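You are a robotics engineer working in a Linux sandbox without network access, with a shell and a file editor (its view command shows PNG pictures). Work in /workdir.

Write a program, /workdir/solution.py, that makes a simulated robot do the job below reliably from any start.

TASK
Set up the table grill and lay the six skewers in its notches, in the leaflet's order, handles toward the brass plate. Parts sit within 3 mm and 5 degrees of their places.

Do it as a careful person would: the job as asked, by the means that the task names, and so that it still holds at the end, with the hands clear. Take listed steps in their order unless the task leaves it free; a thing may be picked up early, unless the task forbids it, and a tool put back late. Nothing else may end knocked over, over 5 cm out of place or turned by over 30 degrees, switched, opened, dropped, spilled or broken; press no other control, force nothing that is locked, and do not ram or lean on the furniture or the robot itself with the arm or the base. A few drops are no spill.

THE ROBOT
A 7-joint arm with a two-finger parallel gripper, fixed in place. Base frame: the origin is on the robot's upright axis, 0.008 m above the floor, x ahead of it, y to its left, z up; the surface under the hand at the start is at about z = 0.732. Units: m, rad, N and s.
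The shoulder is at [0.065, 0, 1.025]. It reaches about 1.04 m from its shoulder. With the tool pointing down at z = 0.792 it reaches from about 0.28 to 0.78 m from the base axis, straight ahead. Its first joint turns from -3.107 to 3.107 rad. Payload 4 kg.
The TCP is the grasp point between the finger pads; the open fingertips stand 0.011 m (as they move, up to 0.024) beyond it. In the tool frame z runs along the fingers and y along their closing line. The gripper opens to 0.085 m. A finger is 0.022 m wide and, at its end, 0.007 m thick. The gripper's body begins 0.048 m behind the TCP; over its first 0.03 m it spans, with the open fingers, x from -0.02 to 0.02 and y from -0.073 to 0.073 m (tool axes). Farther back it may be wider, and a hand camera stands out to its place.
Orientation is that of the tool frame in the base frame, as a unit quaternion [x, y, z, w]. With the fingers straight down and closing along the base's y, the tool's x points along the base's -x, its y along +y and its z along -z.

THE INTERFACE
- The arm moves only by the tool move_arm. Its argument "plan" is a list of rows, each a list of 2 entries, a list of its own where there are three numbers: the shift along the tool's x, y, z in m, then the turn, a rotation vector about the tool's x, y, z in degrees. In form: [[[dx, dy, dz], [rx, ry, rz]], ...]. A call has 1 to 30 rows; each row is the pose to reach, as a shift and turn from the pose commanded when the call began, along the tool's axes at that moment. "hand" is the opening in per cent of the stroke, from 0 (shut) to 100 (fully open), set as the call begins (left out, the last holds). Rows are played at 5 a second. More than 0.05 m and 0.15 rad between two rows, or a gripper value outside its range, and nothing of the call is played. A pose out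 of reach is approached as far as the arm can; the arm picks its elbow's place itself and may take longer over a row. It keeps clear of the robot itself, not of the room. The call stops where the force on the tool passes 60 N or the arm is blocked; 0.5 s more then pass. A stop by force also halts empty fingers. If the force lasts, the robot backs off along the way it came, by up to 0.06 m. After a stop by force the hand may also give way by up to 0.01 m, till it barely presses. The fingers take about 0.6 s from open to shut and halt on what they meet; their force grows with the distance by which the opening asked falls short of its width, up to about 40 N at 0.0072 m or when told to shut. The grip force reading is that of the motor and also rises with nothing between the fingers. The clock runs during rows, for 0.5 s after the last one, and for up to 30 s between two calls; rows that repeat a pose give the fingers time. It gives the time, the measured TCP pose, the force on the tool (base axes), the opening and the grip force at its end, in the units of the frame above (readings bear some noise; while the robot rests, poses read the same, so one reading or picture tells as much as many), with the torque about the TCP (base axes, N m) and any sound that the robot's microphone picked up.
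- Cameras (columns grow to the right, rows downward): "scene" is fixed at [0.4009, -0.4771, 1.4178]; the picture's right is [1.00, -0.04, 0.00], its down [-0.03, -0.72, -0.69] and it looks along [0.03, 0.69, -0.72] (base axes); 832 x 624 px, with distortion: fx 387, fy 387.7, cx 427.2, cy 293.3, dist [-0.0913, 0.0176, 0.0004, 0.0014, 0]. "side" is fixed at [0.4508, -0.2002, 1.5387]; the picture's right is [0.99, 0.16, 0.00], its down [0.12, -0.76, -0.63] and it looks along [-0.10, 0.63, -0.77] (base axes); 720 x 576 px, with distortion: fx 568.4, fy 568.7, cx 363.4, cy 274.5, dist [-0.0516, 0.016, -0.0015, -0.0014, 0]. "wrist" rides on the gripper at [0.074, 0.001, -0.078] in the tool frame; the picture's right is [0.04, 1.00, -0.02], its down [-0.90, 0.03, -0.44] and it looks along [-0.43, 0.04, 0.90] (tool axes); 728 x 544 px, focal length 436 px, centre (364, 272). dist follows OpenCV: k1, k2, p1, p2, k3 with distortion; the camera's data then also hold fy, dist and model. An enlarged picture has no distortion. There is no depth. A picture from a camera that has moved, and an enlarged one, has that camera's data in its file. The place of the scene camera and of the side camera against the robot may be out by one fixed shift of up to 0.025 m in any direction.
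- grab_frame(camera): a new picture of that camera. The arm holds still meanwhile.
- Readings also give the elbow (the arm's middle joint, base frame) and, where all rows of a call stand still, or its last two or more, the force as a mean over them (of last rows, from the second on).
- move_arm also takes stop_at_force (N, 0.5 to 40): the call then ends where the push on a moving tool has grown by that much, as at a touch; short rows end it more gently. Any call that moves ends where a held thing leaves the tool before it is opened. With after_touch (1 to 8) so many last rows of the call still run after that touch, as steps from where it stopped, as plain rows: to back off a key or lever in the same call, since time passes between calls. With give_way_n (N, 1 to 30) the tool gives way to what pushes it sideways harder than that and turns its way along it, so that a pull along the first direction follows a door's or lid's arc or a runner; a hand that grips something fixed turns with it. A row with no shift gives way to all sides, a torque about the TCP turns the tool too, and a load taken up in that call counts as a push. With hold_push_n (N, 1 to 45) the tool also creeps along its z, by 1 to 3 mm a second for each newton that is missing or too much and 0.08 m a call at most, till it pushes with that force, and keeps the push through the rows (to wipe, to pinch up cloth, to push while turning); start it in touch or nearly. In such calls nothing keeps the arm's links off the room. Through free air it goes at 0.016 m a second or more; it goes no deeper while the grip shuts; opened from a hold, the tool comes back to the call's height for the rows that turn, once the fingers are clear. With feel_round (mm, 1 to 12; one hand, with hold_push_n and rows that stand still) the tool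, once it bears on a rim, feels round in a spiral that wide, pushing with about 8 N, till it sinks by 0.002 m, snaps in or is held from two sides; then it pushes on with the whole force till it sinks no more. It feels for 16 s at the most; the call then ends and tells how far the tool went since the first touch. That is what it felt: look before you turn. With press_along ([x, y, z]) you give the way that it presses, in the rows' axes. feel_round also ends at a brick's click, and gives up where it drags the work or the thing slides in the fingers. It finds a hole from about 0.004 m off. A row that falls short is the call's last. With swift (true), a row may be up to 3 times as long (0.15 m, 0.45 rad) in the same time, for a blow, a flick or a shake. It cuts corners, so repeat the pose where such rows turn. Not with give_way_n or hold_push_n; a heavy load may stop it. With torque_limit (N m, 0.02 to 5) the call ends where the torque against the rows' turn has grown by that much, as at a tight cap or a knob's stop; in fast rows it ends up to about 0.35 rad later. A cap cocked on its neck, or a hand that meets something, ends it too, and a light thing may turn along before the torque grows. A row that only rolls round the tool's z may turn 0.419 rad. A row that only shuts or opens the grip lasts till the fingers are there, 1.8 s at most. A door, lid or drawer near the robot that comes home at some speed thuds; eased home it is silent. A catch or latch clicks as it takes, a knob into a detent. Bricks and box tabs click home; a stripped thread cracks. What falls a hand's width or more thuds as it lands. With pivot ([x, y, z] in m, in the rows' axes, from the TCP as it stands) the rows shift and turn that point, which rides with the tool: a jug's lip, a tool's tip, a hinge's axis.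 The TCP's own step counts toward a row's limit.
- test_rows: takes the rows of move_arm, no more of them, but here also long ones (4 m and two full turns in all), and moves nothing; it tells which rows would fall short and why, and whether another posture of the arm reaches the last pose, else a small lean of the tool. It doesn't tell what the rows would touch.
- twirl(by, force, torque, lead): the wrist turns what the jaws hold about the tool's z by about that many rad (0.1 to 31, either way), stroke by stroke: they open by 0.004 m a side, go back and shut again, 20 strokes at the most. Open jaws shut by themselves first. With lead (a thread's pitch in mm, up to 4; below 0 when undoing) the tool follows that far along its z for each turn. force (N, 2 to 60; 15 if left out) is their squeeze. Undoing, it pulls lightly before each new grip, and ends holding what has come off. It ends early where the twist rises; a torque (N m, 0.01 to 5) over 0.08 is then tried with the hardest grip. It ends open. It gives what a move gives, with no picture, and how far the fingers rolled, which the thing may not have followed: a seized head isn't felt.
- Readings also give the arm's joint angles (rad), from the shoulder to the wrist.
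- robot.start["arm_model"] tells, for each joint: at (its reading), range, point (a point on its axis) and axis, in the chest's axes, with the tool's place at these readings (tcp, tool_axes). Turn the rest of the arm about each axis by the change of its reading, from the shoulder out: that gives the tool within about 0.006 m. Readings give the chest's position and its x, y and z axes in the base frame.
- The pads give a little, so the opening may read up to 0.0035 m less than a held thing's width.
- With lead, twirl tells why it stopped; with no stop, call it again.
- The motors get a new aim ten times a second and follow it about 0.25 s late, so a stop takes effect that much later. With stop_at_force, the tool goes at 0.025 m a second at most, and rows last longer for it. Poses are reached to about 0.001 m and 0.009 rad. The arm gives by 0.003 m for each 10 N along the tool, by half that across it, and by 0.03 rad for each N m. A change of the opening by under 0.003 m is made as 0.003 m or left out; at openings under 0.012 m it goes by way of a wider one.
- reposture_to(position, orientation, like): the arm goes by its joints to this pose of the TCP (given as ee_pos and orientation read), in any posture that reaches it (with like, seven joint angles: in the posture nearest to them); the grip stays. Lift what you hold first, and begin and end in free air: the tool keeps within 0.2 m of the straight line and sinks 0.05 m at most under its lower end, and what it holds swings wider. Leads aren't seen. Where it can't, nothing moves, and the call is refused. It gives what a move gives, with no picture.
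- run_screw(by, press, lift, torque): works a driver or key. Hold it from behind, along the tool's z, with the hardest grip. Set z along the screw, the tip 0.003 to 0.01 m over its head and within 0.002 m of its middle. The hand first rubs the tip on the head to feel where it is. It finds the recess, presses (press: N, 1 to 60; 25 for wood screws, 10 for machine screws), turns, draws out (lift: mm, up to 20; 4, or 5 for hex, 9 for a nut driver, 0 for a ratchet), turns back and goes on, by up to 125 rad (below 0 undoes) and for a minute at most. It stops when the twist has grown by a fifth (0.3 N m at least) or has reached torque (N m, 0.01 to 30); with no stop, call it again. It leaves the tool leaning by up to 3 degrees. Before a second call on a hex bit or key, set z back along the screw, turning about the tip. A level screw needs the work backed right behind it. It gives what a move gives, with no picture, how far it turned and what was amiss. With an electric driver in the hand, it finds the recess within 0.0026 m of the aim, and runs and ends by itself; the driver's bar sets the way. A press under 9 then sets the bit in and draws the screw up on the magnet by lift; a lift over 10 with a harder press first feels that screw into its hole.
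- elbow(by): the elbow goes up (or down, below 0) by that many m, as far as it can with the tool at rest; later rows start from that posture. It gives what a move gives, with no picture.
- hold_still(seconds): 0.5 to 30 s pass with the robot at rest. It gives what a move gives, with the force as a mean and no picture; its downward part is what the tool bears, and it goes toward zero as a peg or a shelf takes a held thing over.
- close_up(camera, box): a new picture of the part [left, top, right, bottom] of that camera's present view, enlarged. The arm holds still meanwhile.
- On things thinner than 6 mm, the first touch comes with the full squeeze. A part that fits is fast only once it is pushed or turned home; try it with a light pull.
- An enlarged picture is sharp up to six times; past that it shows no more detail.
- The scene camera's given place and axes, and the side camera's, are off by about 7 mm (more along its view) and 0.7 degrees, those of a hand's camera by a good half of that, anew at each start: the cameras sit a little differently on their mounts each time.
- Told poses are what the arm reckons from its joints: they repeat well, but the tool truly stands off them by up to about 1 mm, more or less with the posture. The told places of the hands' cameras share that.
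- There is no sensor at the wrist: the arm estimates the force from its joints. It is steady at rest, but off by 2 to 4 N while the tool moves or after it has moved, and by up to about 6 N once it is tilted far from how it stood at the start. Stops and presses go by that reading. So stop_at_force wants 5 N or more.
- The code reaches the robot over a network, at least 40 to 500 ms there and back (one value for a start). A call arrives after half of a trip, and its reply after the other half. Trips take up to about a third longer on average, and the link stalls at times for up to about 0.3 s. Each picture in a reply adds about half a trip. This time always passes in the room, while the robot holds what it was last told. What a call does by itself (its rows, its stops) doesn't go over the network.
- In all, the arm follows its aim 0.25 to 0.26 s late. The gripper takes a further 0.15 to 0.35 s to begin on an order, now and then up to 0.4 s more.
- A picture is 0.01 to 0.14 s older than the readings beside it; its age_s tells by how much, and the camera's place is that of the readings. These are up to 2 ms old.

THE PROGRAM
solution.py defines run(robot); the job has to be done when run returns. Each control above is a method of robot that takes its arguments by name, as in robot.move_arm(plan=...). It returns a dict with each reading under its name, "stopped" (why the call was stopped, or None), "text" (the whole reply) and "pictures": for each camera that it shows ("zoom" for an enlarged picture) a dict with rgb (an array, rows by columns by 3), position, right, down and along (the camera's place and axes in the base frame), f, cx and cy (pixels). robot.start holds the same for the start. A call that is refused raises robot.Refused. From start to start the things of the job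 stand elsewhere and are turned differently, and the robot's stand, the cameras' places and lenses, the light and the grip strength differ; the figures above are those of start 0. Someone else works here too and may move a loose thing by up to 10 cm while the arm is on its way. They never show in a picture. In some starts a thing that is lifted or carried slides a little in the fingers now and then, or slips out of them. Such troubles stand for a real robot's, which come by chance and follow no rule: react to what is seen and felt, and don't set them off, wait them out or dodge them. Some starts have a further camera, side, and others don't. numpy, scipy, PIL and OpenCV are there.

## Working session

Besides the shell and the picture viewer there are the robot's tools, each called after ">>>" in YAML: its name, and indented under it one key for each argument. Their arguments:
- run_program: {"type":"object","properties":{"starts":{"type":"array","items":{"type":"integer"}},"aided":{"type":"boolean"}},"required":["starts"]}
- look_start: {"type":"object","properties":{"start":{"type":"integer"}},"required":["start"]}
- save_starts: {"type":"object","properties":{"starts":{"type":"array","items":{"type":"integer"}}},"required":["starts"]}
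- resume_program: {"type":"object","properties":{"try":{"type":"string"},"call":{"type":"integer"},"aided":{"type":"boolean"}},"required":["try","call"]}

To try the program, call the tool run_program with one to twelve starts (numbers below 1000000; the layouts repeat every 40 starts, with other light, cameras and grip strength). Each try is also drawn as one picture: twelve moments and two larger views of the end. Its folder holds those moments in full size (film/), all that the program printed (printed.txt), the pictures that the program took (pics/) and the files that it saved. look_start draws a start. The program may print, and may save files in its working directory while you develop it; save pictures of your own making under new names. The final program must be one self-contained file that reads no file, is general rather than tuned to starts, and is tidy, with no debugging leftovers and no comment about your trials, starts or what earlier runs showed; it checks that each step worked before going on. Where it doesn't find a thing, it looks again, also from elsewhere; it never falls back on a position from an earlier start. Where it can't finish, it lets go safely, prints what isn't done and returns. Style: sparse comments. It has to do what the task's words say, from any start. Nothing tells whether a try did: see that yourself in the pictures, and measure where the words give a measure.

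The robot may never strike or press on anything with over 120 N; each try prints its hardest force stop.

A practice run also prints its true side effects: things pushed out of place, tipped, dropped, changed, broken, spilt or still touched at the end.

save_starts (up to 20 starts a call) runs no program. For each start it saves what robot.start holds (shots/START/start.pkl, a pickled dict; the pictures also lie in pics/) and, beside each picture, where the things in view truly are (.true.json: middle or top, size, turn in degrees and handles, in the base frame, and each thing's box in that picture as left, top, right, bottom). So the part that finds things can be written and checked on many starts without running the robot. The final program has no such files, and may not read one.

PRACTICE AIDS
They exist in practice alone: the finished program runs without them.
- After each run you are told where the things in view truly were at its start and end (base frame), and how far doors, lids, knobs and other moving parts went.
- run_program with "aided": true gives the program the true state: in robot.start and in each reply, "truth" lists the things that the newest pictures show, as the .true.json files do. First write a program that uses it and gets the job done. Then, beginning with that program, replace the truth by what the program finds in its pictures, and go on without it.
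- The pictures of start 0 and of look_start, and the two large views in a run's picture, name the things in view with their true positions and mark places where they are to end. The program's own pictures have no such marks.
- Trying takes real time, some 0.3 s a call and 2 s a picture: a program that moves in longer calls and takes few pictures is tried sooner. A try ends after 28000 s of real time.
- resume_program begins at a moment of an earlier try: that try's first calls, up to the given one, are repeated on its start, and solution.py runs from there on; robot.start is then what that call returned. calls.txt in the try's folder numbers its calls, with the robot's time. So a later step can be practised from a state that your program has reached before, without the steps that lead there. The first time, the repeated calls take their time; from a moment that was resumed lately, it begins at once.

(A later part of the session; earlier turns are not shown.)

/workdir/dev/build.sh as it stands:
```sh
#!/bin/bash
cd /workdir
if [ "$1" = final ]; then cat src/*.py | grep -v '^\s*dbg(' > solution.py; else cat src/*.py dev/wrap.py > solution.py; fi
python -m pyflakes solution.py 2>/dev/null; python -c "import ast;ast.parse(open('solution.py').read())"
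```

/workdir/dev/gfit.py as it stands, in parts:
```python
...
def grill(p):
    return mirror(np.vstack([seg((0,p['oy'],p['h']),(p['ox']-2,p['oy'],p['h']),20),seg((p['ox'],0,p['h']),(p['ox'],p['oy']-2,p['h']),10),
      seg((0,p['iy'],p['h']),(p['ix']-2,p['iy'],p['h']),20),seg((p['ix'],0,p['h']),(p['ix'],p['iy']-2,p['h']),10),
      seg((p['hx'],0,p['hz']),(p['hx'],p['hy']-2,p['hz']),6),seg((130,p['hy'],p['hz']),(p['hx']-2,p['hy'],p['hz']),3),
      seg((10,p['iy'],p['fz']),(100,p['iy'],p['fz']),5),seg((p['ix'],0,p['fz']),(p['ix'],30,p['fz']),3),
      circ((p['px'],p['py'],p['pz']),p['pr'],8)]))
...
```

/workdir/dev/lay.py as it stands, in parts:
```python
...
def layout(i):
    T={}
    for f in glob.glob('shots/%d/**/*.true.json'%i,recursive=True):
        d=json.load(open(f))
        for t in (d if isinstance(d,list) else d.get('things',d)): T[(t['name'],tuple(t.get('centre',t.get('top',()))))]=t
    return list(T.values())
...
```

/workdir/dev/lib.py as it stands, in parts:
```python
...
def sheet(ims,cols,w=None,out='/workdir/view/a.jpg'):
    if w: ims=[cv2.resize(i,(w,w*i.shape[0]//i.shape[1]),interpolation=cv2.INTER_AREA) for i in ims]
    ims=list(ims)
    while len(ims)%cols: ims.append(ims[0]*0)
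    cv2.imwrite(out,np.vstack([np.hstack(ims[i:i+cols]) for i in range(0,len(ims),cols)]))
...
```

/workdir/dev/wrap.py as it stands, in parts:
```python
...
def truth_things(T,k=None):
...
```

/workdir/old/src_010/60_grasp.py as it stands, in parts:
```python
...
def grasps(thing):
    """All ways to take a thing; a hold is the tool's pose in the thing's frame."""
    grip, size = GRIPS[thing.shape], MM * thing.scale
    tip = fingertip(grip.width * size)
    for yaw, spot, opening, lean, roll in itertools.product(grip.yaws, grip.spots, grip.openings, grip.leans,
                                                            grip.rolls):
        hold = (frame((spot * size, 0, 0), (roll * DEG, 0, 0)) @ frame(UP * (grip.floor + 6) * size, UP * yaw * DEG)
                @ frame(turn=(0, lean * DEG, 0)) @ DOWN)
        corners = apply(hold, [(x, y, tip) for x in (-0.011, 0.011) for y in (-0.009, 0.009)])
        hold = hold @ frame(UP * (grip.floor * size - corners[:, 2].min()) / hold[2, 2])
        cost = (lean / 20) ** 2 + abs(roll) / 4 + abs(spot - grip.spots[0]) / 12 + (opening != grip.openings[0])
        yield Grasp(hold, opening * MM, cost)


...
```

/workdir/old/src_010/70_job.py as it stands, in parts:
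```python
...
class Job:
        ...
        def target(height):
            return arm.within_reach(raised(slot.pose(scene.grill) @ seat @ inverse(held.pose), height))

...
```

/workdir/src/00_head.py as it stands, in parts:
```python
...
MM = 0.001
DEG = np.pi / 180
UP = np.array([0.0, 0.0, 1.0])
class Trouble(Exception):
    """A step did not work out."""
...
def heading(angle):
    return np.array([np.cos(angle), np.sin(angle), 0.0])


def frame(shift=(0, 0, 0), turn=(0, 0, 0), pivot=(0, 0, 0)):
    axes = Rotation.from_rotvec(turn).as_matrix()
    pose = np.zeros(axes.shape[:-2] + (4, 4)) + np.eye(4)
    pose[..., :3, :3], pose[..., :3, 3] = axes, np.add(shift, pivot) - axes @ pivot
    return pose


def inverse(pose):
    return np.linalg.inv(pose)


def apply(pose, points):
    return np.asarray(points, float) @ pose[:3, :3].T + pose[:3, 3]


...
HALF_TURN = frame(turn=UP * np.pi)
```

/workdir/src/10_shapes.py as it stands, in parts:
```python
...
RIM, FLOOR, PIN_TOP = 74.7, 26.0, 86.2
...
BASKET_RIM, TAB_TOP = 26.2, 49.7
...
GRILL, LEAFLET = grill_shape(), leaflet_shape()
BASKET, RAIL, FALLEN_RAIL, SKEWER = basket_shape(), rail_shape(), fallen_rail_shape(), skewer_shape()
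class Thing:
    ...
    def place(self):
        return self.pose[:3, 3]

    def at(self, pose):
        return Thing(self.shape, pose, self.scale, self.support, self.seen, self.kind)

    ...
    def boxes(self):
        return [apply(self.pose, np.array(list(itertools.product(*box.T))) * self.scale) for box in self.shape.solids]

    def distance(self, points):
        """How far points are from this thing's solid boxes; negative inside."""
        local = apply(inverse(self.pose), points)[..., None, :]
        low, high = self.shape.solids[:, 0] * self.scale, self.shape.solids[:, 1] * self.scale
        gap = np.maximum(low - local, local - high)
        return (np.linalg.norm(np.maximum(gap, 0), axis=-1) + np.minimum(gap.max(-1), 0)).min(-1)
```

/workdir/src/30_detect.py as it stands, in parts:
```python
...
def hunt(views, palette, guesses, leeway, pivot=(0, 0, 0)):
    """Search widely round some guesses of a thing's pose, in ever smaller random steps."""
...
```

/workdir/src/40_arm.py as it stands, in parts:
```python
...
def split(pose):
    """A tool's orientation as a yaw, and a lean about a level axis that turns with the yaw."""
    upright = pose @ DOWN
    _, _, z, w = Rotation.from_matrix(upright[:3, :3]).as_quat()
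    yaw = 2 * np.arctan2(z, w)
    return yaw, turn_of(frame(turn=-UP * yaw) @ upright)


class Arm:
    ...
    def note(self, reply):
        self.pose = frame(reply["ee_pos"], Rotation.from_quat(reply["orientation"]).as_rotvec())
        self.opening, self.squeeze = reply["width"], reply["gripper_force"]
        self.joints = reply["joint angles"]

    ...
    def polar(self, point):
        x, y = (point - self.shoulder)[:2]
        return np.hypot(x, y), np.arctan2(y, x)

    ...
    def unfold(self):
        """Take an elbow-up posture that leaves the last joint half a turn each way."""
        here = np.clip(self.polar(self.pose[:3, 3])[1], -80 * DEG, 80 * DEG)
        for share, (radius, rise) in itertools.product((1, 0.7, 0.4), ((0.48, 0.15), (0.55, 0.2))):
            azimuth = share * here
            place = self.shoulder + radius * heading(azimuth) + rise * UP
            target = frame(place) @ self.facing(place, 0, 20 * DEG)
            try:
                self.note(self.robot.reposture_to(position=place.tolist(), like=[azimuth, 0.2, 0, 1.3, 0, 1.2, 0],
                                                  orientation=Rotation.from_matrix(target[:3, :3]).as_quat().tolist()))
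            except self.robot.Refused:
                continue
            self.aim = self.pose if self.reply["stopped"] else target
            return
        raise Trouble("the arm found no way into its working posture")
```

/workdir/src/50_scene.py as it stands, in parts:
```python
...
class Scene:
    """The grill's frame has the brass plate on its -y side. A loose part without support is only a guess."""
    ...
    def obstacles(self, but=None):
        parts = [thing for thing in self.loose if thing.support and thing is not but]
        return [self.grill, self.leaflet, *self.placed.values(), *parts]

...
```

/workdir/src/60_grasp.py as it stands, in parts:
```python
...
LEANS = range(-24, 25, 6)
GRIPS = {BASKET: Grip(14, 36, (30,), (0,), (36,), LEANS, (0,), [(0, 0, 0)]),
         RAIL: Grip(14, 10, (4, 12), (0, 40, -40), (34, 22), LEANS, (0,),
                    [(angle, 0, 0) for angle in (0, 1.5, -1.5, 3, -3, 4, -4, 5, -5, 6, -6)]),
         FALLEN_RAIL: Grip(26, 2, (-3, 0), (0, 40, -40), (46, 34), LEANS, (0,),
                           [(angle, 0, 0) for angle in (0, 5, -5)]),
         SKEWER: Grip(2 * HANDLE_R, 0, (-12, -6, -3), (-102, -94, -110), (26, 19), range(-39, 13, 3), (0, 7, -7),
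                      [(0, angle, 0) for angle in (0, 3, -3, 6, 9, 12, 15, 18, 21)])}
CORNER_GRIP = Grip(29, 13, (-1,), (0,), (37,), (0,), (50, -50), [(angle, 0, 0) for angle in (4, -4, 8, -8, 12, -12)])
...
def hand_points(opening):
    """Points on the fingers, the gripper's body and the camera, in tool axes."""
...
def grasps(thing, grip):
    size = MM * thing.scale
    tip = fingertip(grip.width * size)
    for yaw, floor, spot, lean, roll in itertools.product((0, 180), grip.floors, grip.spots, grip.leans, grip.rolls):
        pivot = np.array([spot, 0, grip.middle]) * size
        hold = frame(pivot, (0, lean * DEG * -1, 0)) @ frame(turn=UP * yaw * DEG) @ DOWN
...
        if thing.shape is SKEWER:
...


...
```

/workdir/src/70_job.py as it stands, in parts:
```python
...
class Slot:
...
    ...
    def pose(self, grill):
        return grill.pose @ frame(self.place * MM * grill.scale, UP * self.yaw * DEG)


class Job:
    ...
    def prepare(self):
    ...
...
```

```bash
        rolled = frame(turn=(roll * DEG, 0, 0), pivot=pivot)
        corners = apply(rolled @ hold, [(x, y, tip) for x in (-0.011, 0.011) for y in (-0.009, 0.009)])
        hold = drawn_back(hold, (corners[:, 2].min() - floor * size) / (rolled @ hold)[2, 2])
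        cost = (lean / 30) ** 2 + (abs(roll) - abs(grip.rolls[0])) / 4 + abs(spot - grip.spots[0]) / 8
        cost += 3 * grip.floors.index(floor) ** 2
        sagged = rolled @ hold
        if thing.shape is SKEWER:
            sag = max(0, -lean * DEG - np.arcsin((-3 - floor) / 22))
            sagged = frame(turn=(0, -sag, 0), pivot=pivot + (0.005, 0, 0)) @ hold
            cost += 1.5 * (yaw > 0) + sag / (5 * DEG) + max(0, lean - 3)
        for opening in grip.openings:
            yield Grasp(cost + (opening != grip.openings[0]), rolled @ hold, sagged, pivot, opening * MM, grip)


def strain(arm, tool):
    """What a tool pose costs for want of reach and of play in the wrist, and for its slant."""
    spare = min(arm.spare_reach(tool), np.linalg.norm(arm.wrist(tool) - arm.shoulder) - 0.255)
    if spare < 0:
        return IMPOSSIBLE
    return (np.interp(spare, (0, 0.004, 0.02), (5, 1.5, 0)) + 8 * (1 + tool[2, 2])
            + np.interp(abs(arm.twist(tool)) / DEG, (0, 160, 172, 180), (0, 0.3, 3, 8)))


def crowding(tool, opening, obstacles):
    """What a tool pose costs for want of room."""
    points = apply(tool, hand_points(opening))
    room = min(thing.distance(points).min() for thing in obstacles)
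    return np.interp(room, (-0.006, -0.002, 0, 0.002, 0.006), (IMPOSSIBLE, 30, 10, 4, 0))


def choose_seat(arm, grasp, shape, goal, entry, obstacles):
    """Which way round and how tilted to set a part down, and at what cost."""
    best = IMPOSSIBLE, None
    for tilt, turn in itertools.product(grasp.grip.tilts, range(0, 360, shape.turns)):
        seat = frame(turn=UP * turn * DEG) @ frame(turn=np.multiply(tilt, DEG), pivot=grasp.pivot)
        tool = goal @ seat @ grasp.sagged
        cost = np.linalg.norm(tilt) * (3 if grasp.grip is GRIPS[RAIL] else 0.4)
        if cost < best[0]:
            cost += strain(arm, raised(tool, entry + 4 * MM))
        if cost < best[0]:
            cost += crowding(tool, grasp.opening, obstacles)
        if cost < best[0]:
            best = cost, seat
    return best


def choose_grasp(scene, thing, grip, goal, entry):
    """The best grasp for taking a part and setting it down at a goal."""
    arm, obstacles = scene.arm, scene.obstacles(but=thing)
    ground = min(scene.table + PLATE_RIM * MM * scene.scale, np.vstack(thing.boxes())[:, 2].min() + 2 * MM)
    ground = max(ground, scene.table)
    options = [(grasp.cost + strain(arm, drawn_back(thing.pose @ grasp.hold, 0.01)), grasp)
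               for grasp in grasps(thing, grip)]
    least, best = IMPOSSIBLE, None
    for cost, grasp in sorted(options, key=lambda option: option[0]):
        tool = thing.pose @ grasp.hold
        if cost >= least or apply(tool, hand_points(grasp.opening))[:, 2].min() < ground - 0.5 * MM:
            continue
        cost += crowding(tool, grasp.opening, obstacles) + IMPOSSIBLE * (arm.spare_reach(tool) < 0)
        if cost < least:
            cost += choose_seat(arm, grasp, thing.shape, goal, entry, obstacles)[0]
        if cost < least:
            least, best = cost, grasp
    if not best:
        raise Trouble("there is no way to take it")
    dbg('grasp cost %.1f yaw %d' % (least, round(split(best.hold)[0] / DEG)), (np.arcsin(best.hold[:2, 2]) / DEG).round(), (best.hold[:3, 3] * 1e3).round(), round(best.opening * 1e3))
    return best
EOF
cat > src/70_job.py <<'EOF'


# ---------------------------------------------------------------- the job

IN_HAND = {"skewer": (0.5, 0.7, 1.5, 0, 3, 1, 0)}
SLIDING = (9, 0.5, 9, 0, 9, 0.5, 0)
NUDGES = ((0, 0), (0, 0), (1.2, 0), (-1.2, 0), (0, 1.2), (0, -1.2))


class Slot:
    """A place on the grill, in its mm, and the height from which a part has to enter it straight."""

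    def __init__(self, name, shape, kind, place, yaw, entry):
        self.name, self.shape, self.kind = name, shape, kind
        self.place, self.yaw, self.entry, self.tries = np.array(place), yaw, entry, 0

    def pose(self, grill):
        return grill.pose @ frame(self.place * MM * grill.scale, UP * self.yaw * DEG)


class Job:
    MOST_TRIES = 9

    def __init__(self, robot):
        self.arm = Arm(robot)
        self.scene = Scene(self.arm)
        self.slots, self.far_side = [], 1

    def prepare(self):
        self.arm.unfold()
        self.scene.find_grill()
        order = self.scene.measure()
        grill = self.scene.grill
        self.far_side = np.sign(grill.pose[:3, 1] @ heading(self.arm.polar(grill.place)[1]))
        self.slots = [Slot(f"basket {i + 1}", BASKET, "basket", (x, 0, FLOOR), 90, RIM - FLOOR)
                      for i, x in enumerate((-BAY_X, BAY_X))]
        self.slots += [Slot(f"rail {i + 1}", RAIL, "rail", (0, self.far_side * y, RIM), 0, PIN_TOP - RIM)
                       for i, y in enumerate((PIN_Y, -PIN_Y))]
        self.slots += [Slot(f"skewer {i + 1} ({kind})", SKEWER, kind, (NOTCHES[i], 0, RIM + NOTCH_FLOOR + ROD_R), 90,
                            RAIL_TOP - NOTCH_FLOOR) for i, kind in enumerate(order)]

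    def pinch(self, width, opening):
        """Close with a few newtons only: a hard grip spoils a skewer."""
        for less in (2.7, 3.3, 3.9, 4.6):
            self.arm.grip(width - less * MM)
            dbg('pinch', less, self.arm.opening, self.arm.squeeze)
            if self.arm.squeeze > 4:
                return
            self.arm.release(opening)
        raise Trouble("the fingers closed on nothing")

    def still_there(self, thing):
        seen = fit([self.arm.look()], thing, (1, 1, 0, 0, 0, 0.5, 0), 3 * MM)
        dbg('still there', chk(seen))
        if seen.support < 0.4:
            raise Trouble("it is no longer where it was seen")
        return seen

    def take(self, thing, grasp):
        """Grip a part; gives it with its pose in tool axes."""
        arm, width = self.arm, grasp.grip.width * MM * thing.scale
        target = thing.pose @ grasp.hold
        arm.grip(grasp.opening)
        self.scene.go(arm.within_reach(drawn_back(target, 0.04)))
        self.still_there(thing)
        if arm.move(target, 4 * MM, stop_at_force=8) and apart(arm.pose, target)[0] > 2.5 * MM:
            raise Trouble("the fingers met something")
        self.still_there(thing)
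        if thing.shape is SKEWER:
            self.pinch(width, grasp.opening)
        else:
            arm.grip(0)
        dbg('width', arm.opening, arm.squeeze, ((inverse(target) @ arm.pose)[:3, 3] * 1e3).round(1))
        if abs(arm.opening - width) > 5 * MM:
            raise Trouble("the fingers did not close on it")
        arm.held_width = arm.opening
        return thing.at(frame((inverse(arm.pose) @ target)[:3, 3] * [1, 0, 1]) @ inverse(grasp.sagged))

    def inspect(self, view, held, grasp):
        """See how the part sits in the fingers now, and blank it out of the view."""
        guess = held.at(view.tool @ held.pose)
        seen = fit([view], guess, IN_HAND.get(held.shape.name, (3, 1, 3, 0.3, 3, 1, 0)), 2.5 * MM, grasp.pivot)
        if seen.support < SURE[held.shape.name]:
            slid = hunt([view], self.scene.palette, [guess], SLIDING, grasp.pivot)
            dbg('SLID?', round(seen.support, 2), round(slid.support, 2))
            if slid.support > seen.support + 0.12:
                seen = slid
        dbg('in hand', (apply(inverse(guess.pose) @ seen.pose, grasp.pivot) * 1e3 - grasp.pivot * 1e3).round(1), (turn_of(inverse(guess.pose) @ seen.pose) / DEG).round(1), 'dip %.0f' % -(np.arcsin(seen.pose[2, 0]) / DEG), chk(seen), self.arm.squeeze)
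        for box in seen.boxes():
            view.hide(box)
        return seen.at(inverse(view.tool) @ seen.pose) if seen.support > 0.4 else held

    def put(self, held, grasp, slot):
        """Carry a part to a slot and lower it in; gives it with its pose in tool axes."""
        arm, scene = self.arm, self.scene
        entry = slot.entry * MM * scene.scale

        def seated():
            goal, actual = slot.pose(scene.grill), grasp._replace(sagged=inverse(held.pose))
            seat = choose_seat(arm, actual, held.shape, goal, entry, scene.obstacles())[1]
            if seat is None:
                raise Trouble("it cannot be set down as it is held")
            return goal @ seat @ actual.sagged

        hover, load = raised(seated(), entry + 0.07), np.vstack(held.boxes())
        if grasp.grip is GRIPS[RAIL]:
            hover[:3, 3] += (scene.grill.place - hover[:3, 3] + 0.07 * hover[:3, 0]) * [1, 1, 0] + 0.02 * UP
        hanging = max(-(load @ tool[2, :3]).min() for tool in (arm.pose, hover))
        scene.go(arm.within_reach(hover), hanging + 0.02 * (held.shape is SKEWER), load)
        view = arm.look()
        held = self.inspect(view, held, grasp)
        grill = fit([view], scene.grill, (1, 1, 0, 0, 0, 0.4, 0), 2 * MM)
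        dbg('check grill', chk(grill))
        if grill.seen > 0.1 and grill.support < 0.4:
            raise Trouble("the grill is no longer where it was seen")
        if grill.seen > 0.35:
            scene.grill = grill
        for nudge in NUDGES:
            arm.move(arm.within_reach(raised(seated(), entry + 0.03)), 0.025)
            arm.move(arm.within_reach(raised(seated(), entry + 0.008)), 0.012)
            held = self.inspect(arm.look(), held, grasp)
            target = frame(scene.grill.pose[:3, :2] @ nudge * MM) @ seated()
            ends = held.point([(x, 0, 0) for x in held.shape.solids[0, :, 0] / MM])
            above = arm.within_reach(raised(target, entry + 0.003))
            arm.move(above, 0.006)
            arm.settle(above, ends, 0.5 * MM)
            stopped = arm.move(raised(arm.aim, -entry - 0.003), 2.5 * MM, stop_at_force=8)
            dbg('down', bool(stopped), ((apply(arm.pose, ends) - apply(target, ends)) * 1e3).round(1).tolist(), 'slant %.0f' % (np.arccos(-target[2, 2]) / DEG))
            wanted = apply(target, ends if held.shape is not SKEWER else [[0, 0, 0]])
            if grasp.grip is GRIPS[RAIL]:
                held = self.inspect(arm.look(), held, grasp)
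                ends = held.point([(x, 0, 0) for x in held.shape.solids[0, :, 0] / MM])
            gap = (apply(arm.pose, ends if held.shape is not SKEWER else [[0, 0, 0]]) - wanted)[:, 2].max()
            dbg('gap %.1f' % (gap * 1e3))
            if gap < 5 * MM:
                return held
            arm.move(arm.within_reach(raised(arm.aim, entry + 0.008)), 0.006)
        raise Trouble("it did not go into its place")

    def put_back(self, target):
        """Lower the held part where it was taken from."""
        self.scene.go(self.arm.within_reach(raised(target, 0.06)), 0.08)
        self.arm.move(self.arm.within_reach(raised(target, 0.03)))
        self.arm.move(target, 3 * MM, stop_at_force=8)

    def let_go(self, opening):
        self.arm.release(opening)
        self.arm.move(self.arm.within_reach(drawn_back(self.arm.aim, 0.035)), 0.012)

    def carry(self, thing, grip, slot):
        """Move a loose part to a slot. Whatever happens, the hand ends empty and the part's whereabouts are noted."""
        arm, scene = self.arm, self.scene
        grasp = choose_grasp(scene, thing, grip, slot.pose(scene.grill), slot.entry * MM * scene.scale)
        try:
            held = self.take(thing, grasp)
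            scene.loose.remove(thing)
            try:
                arm.move(arm.within_reach(raised(arm.aim, 0.03)), 0.01)
                held = self.put(held, grasp, slot)
                scene.note([thing.at(slot.pose(scene.grill))])
            except Trouble:
                if arm.held_width:
                    scene.note([thing])
                    self.put_back(thing.pose @ grasp.hold)
                else:
                    last = arm.pose @ held.pose
                    below = scene.level(last[:3, 3], RESTING_HEIGHTS[thing.shape][0], yaw_of(last))
                    scene.loose.append(Thing(thing.shape, below, thing.scale, kind=thing.kind))
                raise
        finally:
            self.let_go(grasp.opening)

    def fill(self, slot):
        """One move toward filling a slot. A fallen rail is first laid on the baskets' tabs and stood up there."""
        scene = self.scene
        thing = scene.find(slot.kind, slot.pose(scene.grill)[:3, 3])
        dbg('==', slot.name, 'FALLEN' * (thing.shape is FALLEN_RAIL), chk(thing))
        if thing.shape is not FALLEN_RAIL:
            self.carry(thing, GRIPS[thing.shape], slot)
            return
        lying = Slot("tabs", FALLEN_RAIL, "rail", (0, 0, FLOOR + TAB_TOP + 7), 90 + 90 * self.far_side, 5)
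        shift, turn = apart(thing.pose, lying.pose(scene.grill))
        if shift > 10 * MM or turn > 10 * DEG:
            self.carry(thing, GRIPS[FALLEN_RAIL], lying)
            return
        thing.shape, thing.pose = RAIL, thing.pose @ frame((0, -13 * MM * thing.scale, 0), (-np.pi / 2, 0, 0))
        self.carry(thing, CORNER_GRIP, Slot("tabs", RAIL, "rail", (0, 0, FLOOR + TAB_TOP), 0, 5))

    def review(self, shape):
        """Look which of the slots for this shape hold their parts true."""
        scene = self.scene
        views = scene.look_at_grill()
        for slot in self.slots:
            due = Thing(slot.shape, slot.pose(scene.grill), scene.scale, kind=slot.kind)
            if slot in scene.placed:
                scene.placed[slot] = due
            if slot.shape is not shape or not slot.tries:
                continue
            part = fit(views, due, freedom(shape, 4, 2))
            error = inverse(due.pose) @ part.pose
            limit = 2.6 if slot in scene.placed or slot.tries > 2 else 1.8
            there = scene.is_there(views, part, 0.1)
            dbg('review', slot.name, (error[:3, 3] * 1e3).round(1), (turn_of(error) / DEG).round(1), chk(part))
            if (there and np.hypot(*error[:2, 3]) < limit * MM and abs(error[2, 3]) < 3 * MM
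                    and np.linalg.norm(turn_of(error)) < 3.5 * DEG):
                scene.placed[slot] = due
                scene.loose = [thing for thing in scene.loose if not coincide(thing, due)]
            elif scene.placed.pop(slot, None) or there:
                dbg('NOT IN PLACE', slot.name)
                scene.note([part if there else due])
        scene.grill.shape = grill_shape([slot.place[1] for slot in scene.placed if slot.shape is RAIL])

    def open_slots(self):
        return [slot for slot in self.slots if slot not in self.scene.placed]

    def work(self):
        for shape in (BASKET, RAIL, SKEWER):
            while todo := [s for s in self.open_slots() if s.shape is shape and s.tries < self.MOST_TRIES]:
                slot = todo[0]
                slot.tries += 1
                try:
                    self.fill(slot)
                except Trouble as trouble:
                    print(f"{slot.name}: {trouble}")
                    dbg('TROUBLE', trouble)
                    if isinstance(trouble, Missing):
                        slot.tries = self.MOST_TRIES
                self.review(shape)
            if any(slot.shape is shape for slot in self.open_slots()):
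                raise Trouble(f"not every {shape.name} could be placed")


def run(robot):
    job = Job(robot)
    try:
        job.prepare()
        job.work()
        print("The grill is set up and the six skewers lie in its notches.")
    except Trouble as trouble:
        undone = ", ".join(slot.name for slot in job.open_slots()) or "the whole job"
        print(f"Stopped: {trouble}. Not done: {undone}.")
    job.arm.move(job.arm.within_reach(raised(job.arm.aim, 0.06)))
EOF
python - <<'EOF'
p='/workdir/dev/wrap.py'
s=open(p).read()
s=s.replace("        else: P=frame([*t['centre'][:2],t['foot_top_z'][0]],UP*t['yaw']*DEG)","        else: P=frame([*t['centre'][:2],t['foot_top_z'][0]],UP*(t['yaw']+90*(sh is BASKET))*DEG)")
open(p,'w').write(s)
p='/workdir/dev/lib.py'
s=open(p).read()
s=s.replace("        else: P=frame([*t['centre'][:2],t['foot_top_z'][0]],UP*t['yaw']*DEG)","        else: P=frame([*t['centre'][:2],t['foot_top_z'][0]],UP*(t['yaw']+90*(sh is BASKET))*DEG)")
open(p,'w').write(s)
EOF
dev/build.sh; python --version
```

```text
Python 3.13.15
```

```bash
cd /workdir && cat > dev/ed.py <<'EOF'
def sub(path,a,b):
    path=find(path);s=open(path).read(); assert s.count(a)==1,(path,a,s.count(a)); open(path,'w').write(s.replace(a,b))
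def cut(path,a,b,new):
    path=find(path);s=open(path).read(); i=s.index(a); j=s.index(b,i) if b else len(s); open(path,'w').write(s[:i]+new+s[j:])
def find(p):
    import glob
    return p if '/' in p else glob.glob('/workdir/src/*%s.py'%p)[0]
EOF
python - <<'EOF'
exec(open('dev/ed.py').read())
sub('grasp','(0, lean * DEG * -1, 0)','(0, lean * DEG, 0)')
sub('grasp','range(-39, 13, 3)','range(-12, 40, 3)')
sub('grasp','max(0, -lean * DEG - np','max(0, lean * DEG - np')
sub('grasp','max(0, lean - 3)','max(0, -lean - 3)')
EOF
cat > dev/t_plan.py <<'EOF'
__name__='x';exec(open('dev/lay.py').read())
class R: pass
last=[]
def dbg(*a): last[:]=a
def setup(i):
    r=R();r.start=pickle.load(open('shots/%d/start.pkl'%i,'rb'));job=Job(r);sc=job.scene;arm=job.arm
    T=layout(i);g=[t for t in T if t['name']=='table grill'][0];k=g['size'][0]/0.3;sc.table=g['foot_top_z'][0];sc.scale=k
    th=truth_things(T,k)
    for t in th: t.support=1
    sc.grill=[t for t in th if t.shape is GRILL][0];sc.loose=[t for t in th if t.shape is not GRILL]
    az=arm.polar(sc.grill.place)[1]
    sc.leaflet=Thing(LEAFLET,frame(sc.grill.place+0.2*heading(az)+0.14*UP,UP*(az-np.pi/2))@frame(turn=(60*DEG,0,0))@frame((0.135,-0.082,0)),0.41)
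    arm.unfold=sc.find_grill=lambda:None;sc.measure=lambda:['mince','chicken','pepper']*2
    job.prepare();return job
def tryit(job,t,grip,slot):
    sc=job.scene;goal=slot.pose(sc.grill);e=slot.entry*MM*sc.scale
    try: g=choose_grasp(sc,t,grip,goal,e)
    except Trouble: return 'FAIL'
    c,seat=choose_seat(job.arm,g,t.shape,goal,e,sc.obstacles(t))
    return '%s:%.0f/%.0f/%.0f'%(t.kind[0],float(last[0].split()[2]),np.arcsin(-g.hold[0,2])/DEG,np.arccos(min(1,seat[2,2]))/DEG)
for i in map(int,sys.argv[1:]) if sys.argv[1:] else range(40):
    job=setup(i);sc=job.scene;out=[];t0=time.time()
    for t in sc.loose:
        if t.shape is SKEWER and t.pose[:3,0]@t.place>0: t.pose=t.pose@HALF_TURN
    for slot in job.slots:
        t=min((t for t in sc.loose if t.kind==slot.kind),key=lambda t:np.linalg.norm(t.place-slot.pose(sc.grill)[:3,3]))
        if slot.name=='rail 2':
            lying = Slot("tabs", FALLEN_RAIL, "rail", (0, 0, FLOOR + TAB_TOP + 7), 90 - 90 * -job.far_side, 5)
            u=Thing(RAIL,lying.pose(sc.grill)@frame((0, -13 * MM * sc.scale, 0), (-np.pi / 2, 0, 0)),sc.scale)
            out.append('['+tryit(job,u,CORNER_GRIP,Slot("tabs", RAIL, "rail", (0, 0, FLOOR + TAB_TOP), 0, 5))+']')
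        out.append(tryit(job,t,GRIPS[t.shape],slot));sc.loose.remove(t);sc.placed[slot]=t.at(slot.pose(sc.grill))
    print(i,'%.0fs'%(time.time()-t0),' '.join(o for o in out if not o.endswith((':0/0/0',':1/0/0',':0/-0/0',':1/-0/0'))))
EOF
python dev/t_plan.py
```

```text
0 3s [r:12/-0/8] FAIL c:4/12/0 p:7/6/0 m:4/6/0 c:3/3/0 p:6/18/0
1 2s r:6/6/0 [r:12/-0/8] m:5/3/0 c:4/9/0 p:7/9/0 m:6/15/0 c:10/21/0 p:8/18/0
2 2s [r:11/-0/8] m:5/6/0 c:5/6/0 p:3/3/0 m:5/-0/0 c:6/18/0 p:6/18/0
3 2s r:2/12/0 [r:13/-0/8] m:8/18/0 c:6/15/0 p:5/6/0 m:6/-3/0 c:6/9/0 p:5/15/0
4 3s r:2/-12/0 [r:13/-0/8] m:3/-0/0 c:10/-0/0 p:18/3/0 m:3/-0/0 c:3/6/0 p:3/3/0
5 3s [r:12/-0/8] m:11/3/0 c:5/-0/0 p:4/-0/0 m:5/3/0 c:6/9/0 p:4/-0/0
6 2s [r:12/-0/8] m:5/9/0 c:6/12/0 p:16/18/0 m:6/12/0 c:5/9/0 p:4/9/0
7 2s [r:12/-0/8] m:6/18/0 c:5/15/0 p:9/6/0 m:5/12/0 c:4/9/0 p:6/15/0
8 2s [r:12/-0/8] m:3/3/0 c:3/-0/0 p:3/-0/0 m:3/-0/0 c:10/21/0 p:3/-0/0
9 2s [r:12/-0/8] m:4/-0/0 c:4/-0/0 p:8/6/0 m:4/3/0 c:4/3/0 p:4/3/0
10 2s r:1/-6/0 [r:11/-0/8] m:11/21/0 c:6/15/0 p:9/21/0 m:8/12/0 c:6/6/0 p:5/6/0
11 3s b:0/6/0 r:13/24/3 [r:12/-0/8] m:8/15/0 c:9/15/0 p:10/21/0 m:4/9/0 c:8/24/0 p:7/21/0
12 3s [r:11/-0/8] m:5/12/0 c:15/24/0 FAIL m:5/3/0 c:4/6/0 p:4/6/0
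13 3s r:11/-24/0 [r:12/-0/8] m:14/18/0 c:3/-0/0 p:3/-0/0 m:3/-0/0 c:3/6/0 p:3/-0/0
14 2s b:1/-12/0 r:2/18/0 [r:11/-0/8] m:10/24/3 c:20/36/0 p:6/15/0 m:7/18/0 c:6/12/0 p:9/24/0
15 4s [r:12/-0/8] m:14/12/0 c:6/-3/0 FAIL m:6/18/0 c:3/-0/0 p:15/33/0
16 2s r:0/6/0 [r:12/-0/8] m:3/-0/0 c:3/3/0 p:3/-0/0 m:7/21/0 c:4/6/0 p:3/6/0
17 3s r:14/-0/4 [r:12/-0/8] m:14/18/0 c:14/21/0 p:12/18/0 m:7/21/0 c:7/21/0 p:6/18/0
18 4s r:14/-0/4 [r:11/-0/8] m:9/9/6 c:11/18/6 p:12/21/6 m:10/18/6 c:11/18/6 p:12/21/6
19 2s r:2/18/0 [r:12/-0/8] m:11/9/0 c:3/-0/0 p:12/18/0 m:4/6/0 c:3/3/0 p:7/15/0
20 3s [r:12/-0/8] m:5/3/0 c:5/-0/0 FAIL m:5/3/0 c:5/9/0 p:7/15/0
21 2s [r:12/-0/8] m:4/6/0 c:4/6/0 p:10/6/0 m:4/6/0 c:3/3/0 p:3/-0/0
22 4s r:12/18/0 [r:12/-0/8] m:3/3/0 c:3/-0/0 p:35/39/0 m:4/6/0 c:3/3/0 p:4/9/0
23 2s [r:11/-0/8] m:6/12/0 c:6/12/0 p:23/39/0 m:7/15/0 c:5/6/0 p:7/15/0
24 2s [r:12/-0/8] m:7/-0/0 c:4/6/0 p:5/-0/0 m:3/-0/0 c:3/-0/0 p:3/-0/0
25 2s [r:12/-0/8] m:3/-0/0 c:4/6/0 p:4/6/0 m:6/3/0 c:6/3/0 p:5/3/0
26 3s r:1/6/0 [r:12/-0/8] m:5/-0/0 c:46/39/0 p:4/-0/0 m:4/6/0 c:9/-3/0 p:6/6/0
27 3s [r:12/-0/8] m:5/6/0 c:5/6/0 p:33/39/0 m:7/15/0 c:7/15/0 p:6/9/0
28 2s [r:11/-0/8] m:3/-0/0 c:10/15/0 p:8/15/0 m:3/3/0 c:3/-0/0 p:5/9/0
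29 3s r:11/6/3 [r:12/-0/8] m:12/18/0 c:6/9/0 p:5/15/0 m:5/12/0 c:3/-0/0 p:8/24/0
30 2s [r:11/-0/8] m:9/21/0 c:3/6/0 p:8/24/0 m:6/6/0 c:6/-0/0 p:7/-0/0
31 2s r:0/-6/0 [r:12/-0/8] m:15/12/0 c:4/9/0 p:6/9/0 m:5/-0/0 c:8/15/0 p:6/3/0
32 2s r:46/-12/0 [r:11/-0/8] m:80/39/0 c:11/27/0 p:19/39/0 m:8/15/0 c:6/15/0 p:9/18/0
33 3s r:3/-6/0 [r:11/-0/8] m:4/6/0 FAIL p:5/-3/0 m:3/-0/0 c:7/12/0 p:3/-0/0
34 3s [r:12/-0/8] m:3/-0/0 c:20/36/0 p:8/6/0 m:3/6/0 c:4/6/0 p:5/3/0
35 2s r:2/-12/0 [r:12/-0/8] m:6/15/0 c:10/30/0 p:5/12/0 m:7/18/0 c:4/3/0 p:7/18/0
36 2s [r:12/-0/8] m:3/6/0 c:3/-0/0 p:3/-0/0 m:6/3/0 c:5/-3/0 p:4/6/0
37 2s [r:11/-0/8] m:4/6/0 c:8/-3/0 p:5/-3/0 m:3/6/0 c:3/-0/0 p:5/-0/0
38 3s [r:12/-0/8] m:16/33/0 c:7/15/0 p:8/18/0 m:70/39/3 c:10/27/0 p:5/9/0
39 2s r:0/-6/0 [r:12/-0/8] m:5/9/0 c:3/6/0 p:6/3/0 m:6/18/0 c:9/21/0 p:4/6/0
```

```bash
cd /workdir && python - <<'EOF'
exec(open('dev/ed.py').read())
sub('dev/t_plan.py','t.pose=t.pose@HALF_TURN','t.pose=t.pose@frame(turn=UP*np.pi,pivot=(-0.0255*sc.scale,0,0))')
sub('dev/t_plan.py',"    except Trouble: return 'FAIL'\n","""    except Trouble: return 'FAIL'
    if float(last[0].split()[2])>17:
        for P in (t.pose@g.hold,goal@choose_seat(job.arm,g,t.shape,goal,e,sc.obstacles(t))[1]@g.sagged):
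            o=min(sc.obstacles(t),key=lambda o:o.distance(apply(P,hand_points(g.opening))).min());d=o.distance(apply(P,hand_points(g.opening)))
            print('    ',slot.name,o.kind,'%.1f'%(d.min()*1e3),hand_points(g.opening)[d.argmin()],'strain %.1f'%strain(job.arm,P))
""")
sub('dev/t_plan.py',"if not o.endswith((':0/0/0',':1/0/0',':0/-0/0',':1/-0/0'))","if 'FAIL' in o or int(o.split(':')[1].split('/')[0])>13")
EOF
python dev/t_plan.py | grep -v 's $'
```

```text
15 4s FAIL
17 3s r:14/-0/4
18 5s r:14/-0/4
31 2s m:14/21/0
     rail 1 grill -2.4 [-0.015   0.044  -0.0228] strain 0.3
     rail 1 grill 11.6 [ 0.012  -0.0105  0.0252] strain 0.4
     skewer 1 (mince) leaflet -3.4 [-0.012  -0.0125  0.025 ] strain 2.1
     skewer 1 (mince) rail 17.1 [ 0.012 -0.022  0.025] strain 0.1
     skewer 3 (pepper) leaflet 3.1 [-0.012  0.022  0.025] strain 2.1
     skewer 3 (pepper) chicken 12.1 [ 0.    -0.022  0.025] strain 0.1
32 3s r:46/-12/0 m:80/39/0 p:19/39/0
     skewer 2 (chicken) grill 2.0 [-0.0145 -0.035  -0.0161] strain 1.8
     skewer 2 (chicken) mince 14.0 [-0.012  -0.0185  0.0254] strain 0.1
34 3s c:20/36/0
```

```bash
cd /workdir && cat > dev/plot.py <<'EOF'
import sys;args=sys.argv[1:];sys.argv=['x','0']
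exec(open('dev/t_plan.py').read().split('for i in map')[0])
ims=[]
for i in map(int,args):
    job=setup(i);sc=job.scene;az=job.arm.polar(sc.grill.place)[1];F=inverse(frame(sc.grill.place,UP*(az-np.pi/2)))
    im=np.full((480,800,3),255,np.uint8)
    for t in [sc.leaflet,sc.grill]+sc.loose:
        for b in t.boxes():
            p=(apply(F,b)[:,:2]*[800,-800]+[400,200]).astype(np.int32);cv2.polylines(im,[cv2.convexHull(p)],True,{'mince':(0,0,200),'chicken':(0,170,220),'pepper':(0,160,0)}.get(t.kind,(0,0,0)),1,cv2.LINE_AA)
    cv2.putText(im,str(i),(5,22),0,0.7,(0,0,255),2);ims.append(im)
sheet(ims,2,640)
EOF
python dev/plot.py 15 32 34 22
```

```text
(no output)
```

View /workdir/view/a.jpg

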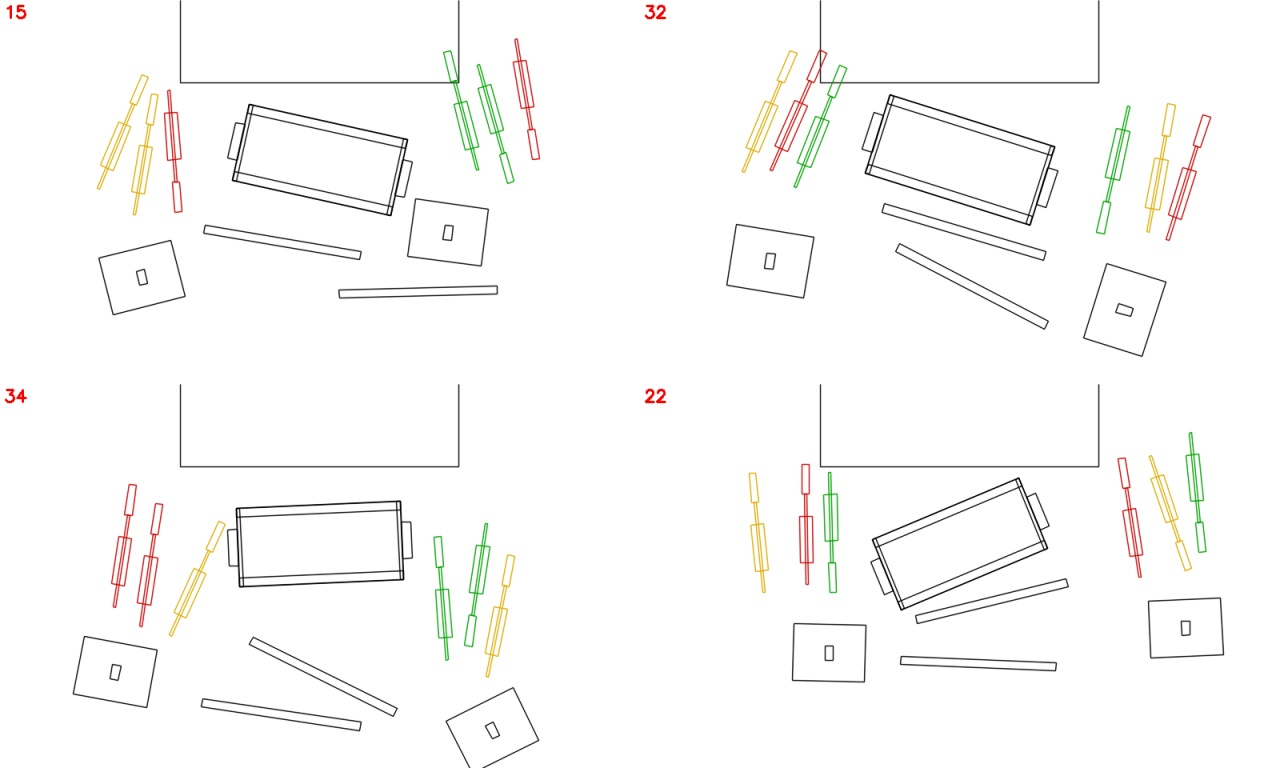

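```bash
cd /workdir && python - <<'EOF'
exec(open('dev/ed.py').read())
sub('grasp','(34, 22), LEANS, (0,),','(34, 22), LEANS, (0, 8, -8, 16, -16),')
sub('grasp','range(-12, 40, 3), (0, 7, -7),\n                      ','range(-12, 40, 3),\n                      (0, 7, -7, 14, -14), ')
sub('grasp','        sagged = rolled @ hold\n','        sagged = rolled @ hold if grip is CORNER_GRIP else hold\n')
EOF
python dev/t_plan.py 32 34 22 && dev/build.sh
```

```text
     skewer 1 (mince) leaflet -1.2 [0.012  0.0125 0.025 ] strain 5.0
     skewer 1 (mince) rail 17.1 [-0.012 -0.022  0.025] strain 0.3
     skewer 3 (pepper) leaflet 3.1 [-0.012  0.022  0.025] strain 2.1
     skewer 3 (pepper) chicken 12.1 [ 0.    -0.022  0.025] strain 0.1
32 4s m:53/39/0 p:19/39/0
     skewer 2 (chicken) grill 2.0 [-0.0145 -0.035  -0.0161] strain 1.8
     skewer 2 (chicken) mince 14.0 [-0.012  -0.0185  0.0254] strain 0.1
34 5s c:20/36/0
22 4s 
```

>>> run_program:
  starts: [32,17,18,22]
  aided: true

```text
start 32: the program crashed; ended at 7 s after 1 calls; force stops 0; side effects: none; picture: runs/012_start32/film.png
truly, at the start (base frame, m): table grill middle [0.553, 0.437, 0.789], turned -66.0 degrees; charcoal basket middle [0.238, 0.554, 0.77], turned -58.0 degrees; charcoal basket middle [0.548, 0.089, 0.77], turned -156.0 degrees; notched rail middle [0.473, 0.358, 0.758], turned -65.0 degrees; notched rail middle [0.418, 0.292, 0.758], turned -76.0 degrees; mince skewer middle [0.442, 0.678, 0.76], turned 108.0 degrees; chicken skewer middle [0.411, 0.711, 0.76], turned 109.0 degrees; pepper skewer middle [0.446, 0.636, 0.76], turned 110.0 degrees; mince skewer middle [0.768, 0.153, 0.76], turned 114.0 degrees; chicken skewer middle [0.751, 0.195, 0.76], turned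 121.0 degrees; pepper skewer middle [0.701, 0.246, 0.76], turned -61.0 degrees
truly, at the end (base frame, m): table grill middle [0.553, 0.437, 0.789], turned -66.0 degrees; charcoal basket middle [0.238, 0.554, 0.77], turned -58.0 degrees; charcoal basket middle [0.548, 0.089, 0.77], turned -156.0 degrees; notched rail middle [0.473, 0.358, 0.758], turned -65.0 degrees; notched rail middle [0.418, 0.292, 0.758], turned -76.0 degrees; mince skewer middle [0.442, 0.678, 0.76], turned 108.0 degrees; chicken skewer middle [0.411, 0.711, 0.76], turned 109.0 degrees; pepper skewer middle [0.446, 0.636, 0.76], turned 110.0 degrees; mince skewer middle [0.768, 0.153, 0.76], turned 114.0 degrees; chicken skewer middle [0.751, 0.195, 0.76], turned 121.0 degrees; pepper skewer middle [0.701, 0.246, 0.76], turned -61.0 degrees
real 3 s, cpu 0 s, 1 calls
Traceback (most recent call last):
  File "solution.py", line 1431, in run
    try: _run(_L)
         ~~~~^^^^
  File "solution.py", line 1367, in run
    job.prepare()
    ~~~~~~~~~~~^^
  File "solution.py", line 1161, in prepare
    self.arm.unfold()
    ~~~~~~~~~~~~~~~^^
  File "solution.py", line 746, in unfold
    self.aim = self.pose if self.reply["stopped"] else target
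                            ^^^^^^^^^^
AttributeError: 'Arm' object has no attribute 'reply'

start 17: the program crashed; ended at 8 s after 1 calls; force stops 0; side effects: none; picture: runs/012_start17/film.png
truly, at the start (base frame, m): table grill middle [0.625, 0.379, 0.784], turned -56.0 degrees; charcoal basket middle [0.316, 0.437, 0.766], turned 132.0 degrees; charcoal basket middle [0.608, 0.008, 0.766], turned -57.0 degrees; notched rail middle [0.445, 0.186, 0.755], turned 123.0 degrees; notched rail middle [0.519, 0.298, 0.755], turned 140.0 degrees; mince skewer middle [0.51, 0.542, 0.757], turned -31.0 degrees; chicken skewer middle [0.441, 0.612, 0.757], turned -32.0 degrees; pepper skewer middle [0.496, 0.596, 0.757], turned 141.0 degrees; mince skewer middle [0.81, 0.075, 0.757], turned 129.0 degrees; chicken skewer middle [0.765, 0.09, 0.757], turned -47.0 degrees; pepper skewer middle [0.743, 0.125, 0.757], turned -49.0 degrees; oblong plate middle [0.768, 0.096, 0.746], turned -50.0 degrees
truly, at the end (base frame, m): table grill middle [0.625, 0.379, 0.784], turned -56.0 degrees; charcoal basket middle [0.316, 0.437, 0.766], turned 132.0 degrees; charcoal basket middle [0.608, 0.008, 0.766], turned -57.0 degrees; notched rail middle [0.445, 0.186, 0.755], turned 123.0 degrees; notched rail middle [0.519, 0.298, 0.755], turned 140.0 degrees; mince skewer middle [0.51, 0.542, 0.757], turned -31.0 degrees; chicken skewer middle [0.441, 0.612, 0.757], turned -32.0 degrees; pepper skewer middle [0.496, 0.596, 0.757], turned 141.0 degrees; mince skewer middle [0.81, 0.075, 0.757], turned 129.0 degrees; chicken skewer middle [0.765, 0.09, 0.757], turned -47.0 degrees; pepper skewer middle [0.743, 0.125, 0.757], turned -49.0 degrees
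real 3 s, cpu 0 s, 1 calls
Traceback (most recent call last):
  File "solution.py", line 1431, in run
    try: _run(_L)
         ~~~~^^^^
  File "solution.py", line 1367, in run
    job.prepare()
    ~~~~~~~~~~~^^
  File "solution.py", line 1161, in prepare
    self.arm.unfold()
    ~~~~~~~~~~~~~~~^^
  File "solution.py", line 746, in unfold
    self.aim = self.pose if self.reply["stopped"] else target
                            ^^^^^^^^^^
AttributeError: 'Arm' object has no attribute 'reply'

start 18: the program crashed; ended at 8 s after 1 calls; force stops 0; side effects: none; picture: runs/012_start18/film.png
truly, at the start (base frame, m): table grill middle [0.734, -0.097, 0.776], turned 81.0 degrees; charcoal basket middle [0.578, 0.186, 0.758], turned 128.0 degrees; charcoal basket middle [0.466, -0.362, 0.758], turned 71.0 degrees; notched rail middle [0.512, -0.041, 0.746], turned 91.0 degrees; notched rail middle [0.586, -0.087, 0.746], turned -91.0 degrees; mince skewer middle [0.772, 0.19, 0.747], turned 82.0 degrees; chicken skewer middle [0.663, -0.337, 0.747], turned -106.0 degrees; pepper skewer middle [0.761, 0.148, 0.747], turned -105.0 degrees; mince skewer middle [0.657, -0.297, 0.747], turned 79.0 degrees; chicken skewer middle [0.766, 0.23, 0.747], turned 82.0 degrees; pepper skewer middle [0.651, -0.396, 0.747], turned -101.0 degrees; oblong plate middle [0.672, -0.347, 0.736], turned -105.0 degrees
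truly, at the end (base frame, m): table grill middle [0.734, -0.097, 0.776], turned 81.0 degrees; charcoal basket middle [0.578, 0.186, 0.758], turned 128.0 degrees; charcoal basket middle [0.466, -0.362, 0.758], turned 71.0 degrees; notched rail middle [0.512, -0.041, 0.746], turned 91.0 degrees; notched rail middle [0.586, -0.087, 0.746], turned -91.0 degrees; mince skewer middle [0.772, 0.19, 0.747], turned 82.0 degrees; chicken skewer middle [0.663, -0.337, 0.747], turned -106.0 degrees; pepper skewer middle [0.761, 0.148, 0.747], turned -105.0 degrees; mince skewer middle [0.657, -0.297, 0.747], turned 79.0 degrees; chicken skewer middle [0.766, 0.23, 0.747], turned 82.0 degrees; pepper skewer middle [0.651, -0.396, 0.747], turned -101.0 degrees
real 3 s, cpu 0 s, 1 calls
Traceback (most recent call last):
  File "solution.py", line 1431, in run
    try: _run(_L)
         ~~~~^^^^
  File "solution.py", line 1367, in run
    job.prepare()
    ~~~~~~~~~~~^^
  File "solution.py", line 1161, in prepare
    self.arm.unfold()
    ~~~~~~~~~~~~~~~^^
  File "solution.py", line 746, in unfold
    self.aim = self.pose if self.reply["stopped"] else target
                            ^^^^^^^^^^
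AttributeError: 'Arm' object has no attribute 'reply'

start 22: the program crashed; ended at 8 s after 1 calls; force stops 0; side effects: none; picture: runs/012_start22/film.png
truly, at the start (base frame, m): table grill middle [0.469, 0.221, 0.784], turned -39.0 degrees; charcoal basket middle [0.222, 0.32, 0.767], turned -63.0 degrees; charcoal basket middle [0.521, -0.152, 0.767], turned -59.0 degrees; notched rail middle [0.414, 0.135, 0.756], turned -48.0 degrees; notched rail middle [0.318, 0.107, 0.756], turned -64.0 degrees; mince skewer middle [0.382, 0.447, 0.757], turned 119.0 degrees; chicken skewer middle [0.335, 0.507, 0.757], turned 124.0 degrees; pepper skewer middle [0.389, 0.406, 0.757], turned -60.0 degrees; mince skewer middle [0.632, 0.006, 0.757], turned 127.0 degrees; chicken skewer middle [0.667, -0.044, 0.757], turned -43.0 degrees; pepper skewer middle [0.715, -0.066, 0.757], turned -56.0 degrees; oblong plate middle [0.683, -0.034, 0.747], turned -60.0 degrees; triangle pastry middle [0.615, -0.291, 0.757], turned -58.0 degrees; round biscuit middle [0.687, -0.266, 0.759], turned -70.0 degrees; long blue dish middle [0.687, -0.266, 0.748], turned -70.0 degrees
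truly, at the end (base frame, m): table grill middle [0.469, 0.221, 0.784], turned -39.0 degrees; charcoal basket middle [0.222, 0.32, 0.767], turned -63.0 degrees; charcoal basket middle [0.521, -0.152, 0.767], turned -59.0 degrees; notched rail middle [0.414, 0.135, 0.756], turned -48.0 degrees; notched rail middle [0.318, 0.107, 0.756], turned -64.0 degrees; mince skewer middle [0.382, 0.447, 0.757], turned 119.0 degrees; chicken skewer middle [0.335, 0.507, 0.757], turned 124.0 degrees; pepper skewer middle [0.389, 0.406, 0.757], turned -60.0 degrees; mince skewer middle [0.632, 0.006, 0.757], turned 127.0 degrees; chicken skewer middle [0.667, -0.044, 0.757], turned -43.0 degrees; pepper skewer middle [0.715, -0.066, 0.757], turned -56.0 degrees
real 3 s, cpu 0 s, 1 calls
Traceback (most recent call last):
  File "solution.py", line 1431, in run
    try: _run(_L)
         ~~~~^^^^
  File "solution.py", line 1367, in run
    job.prepare()
    ~~~~~~~~~~~^^
  File "solution.py", line 1161, in prepare
    self.arm.unfold()
    ~~~~~~~~~~~~~~~^^
  File "solution.py", line 746, in unfold
    self.aim = self.pose if self.reply["stopped"] else target
                            ^^^^^^^^^^
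AttributeError: 'Arm' object has no attribute 'reply'
```

```bash
cd /workdir && python - <<'EOF'
exec(open('dev/ed.py').read())
cut('arm','                self.note(self.robot.reposture_to','            return\n        raise Trouble("the arm found','''                reply = self.robot.reposture_to(position=place.tolist(), like=[azimuth, 0.2, 0, 1.3, 0, 1.2, 0],
                                                orientation=Rotation.from_matrix(target[:3, :3]).as_quat().tolist())
            except self.robot.Refused:
                continue
            self.note(reply)
            self.aim = self.pose if reply["stopped"] else target
''')
EOF
dev/build.sh; rm -rf runs/012_*
```

```text
(no output)
```

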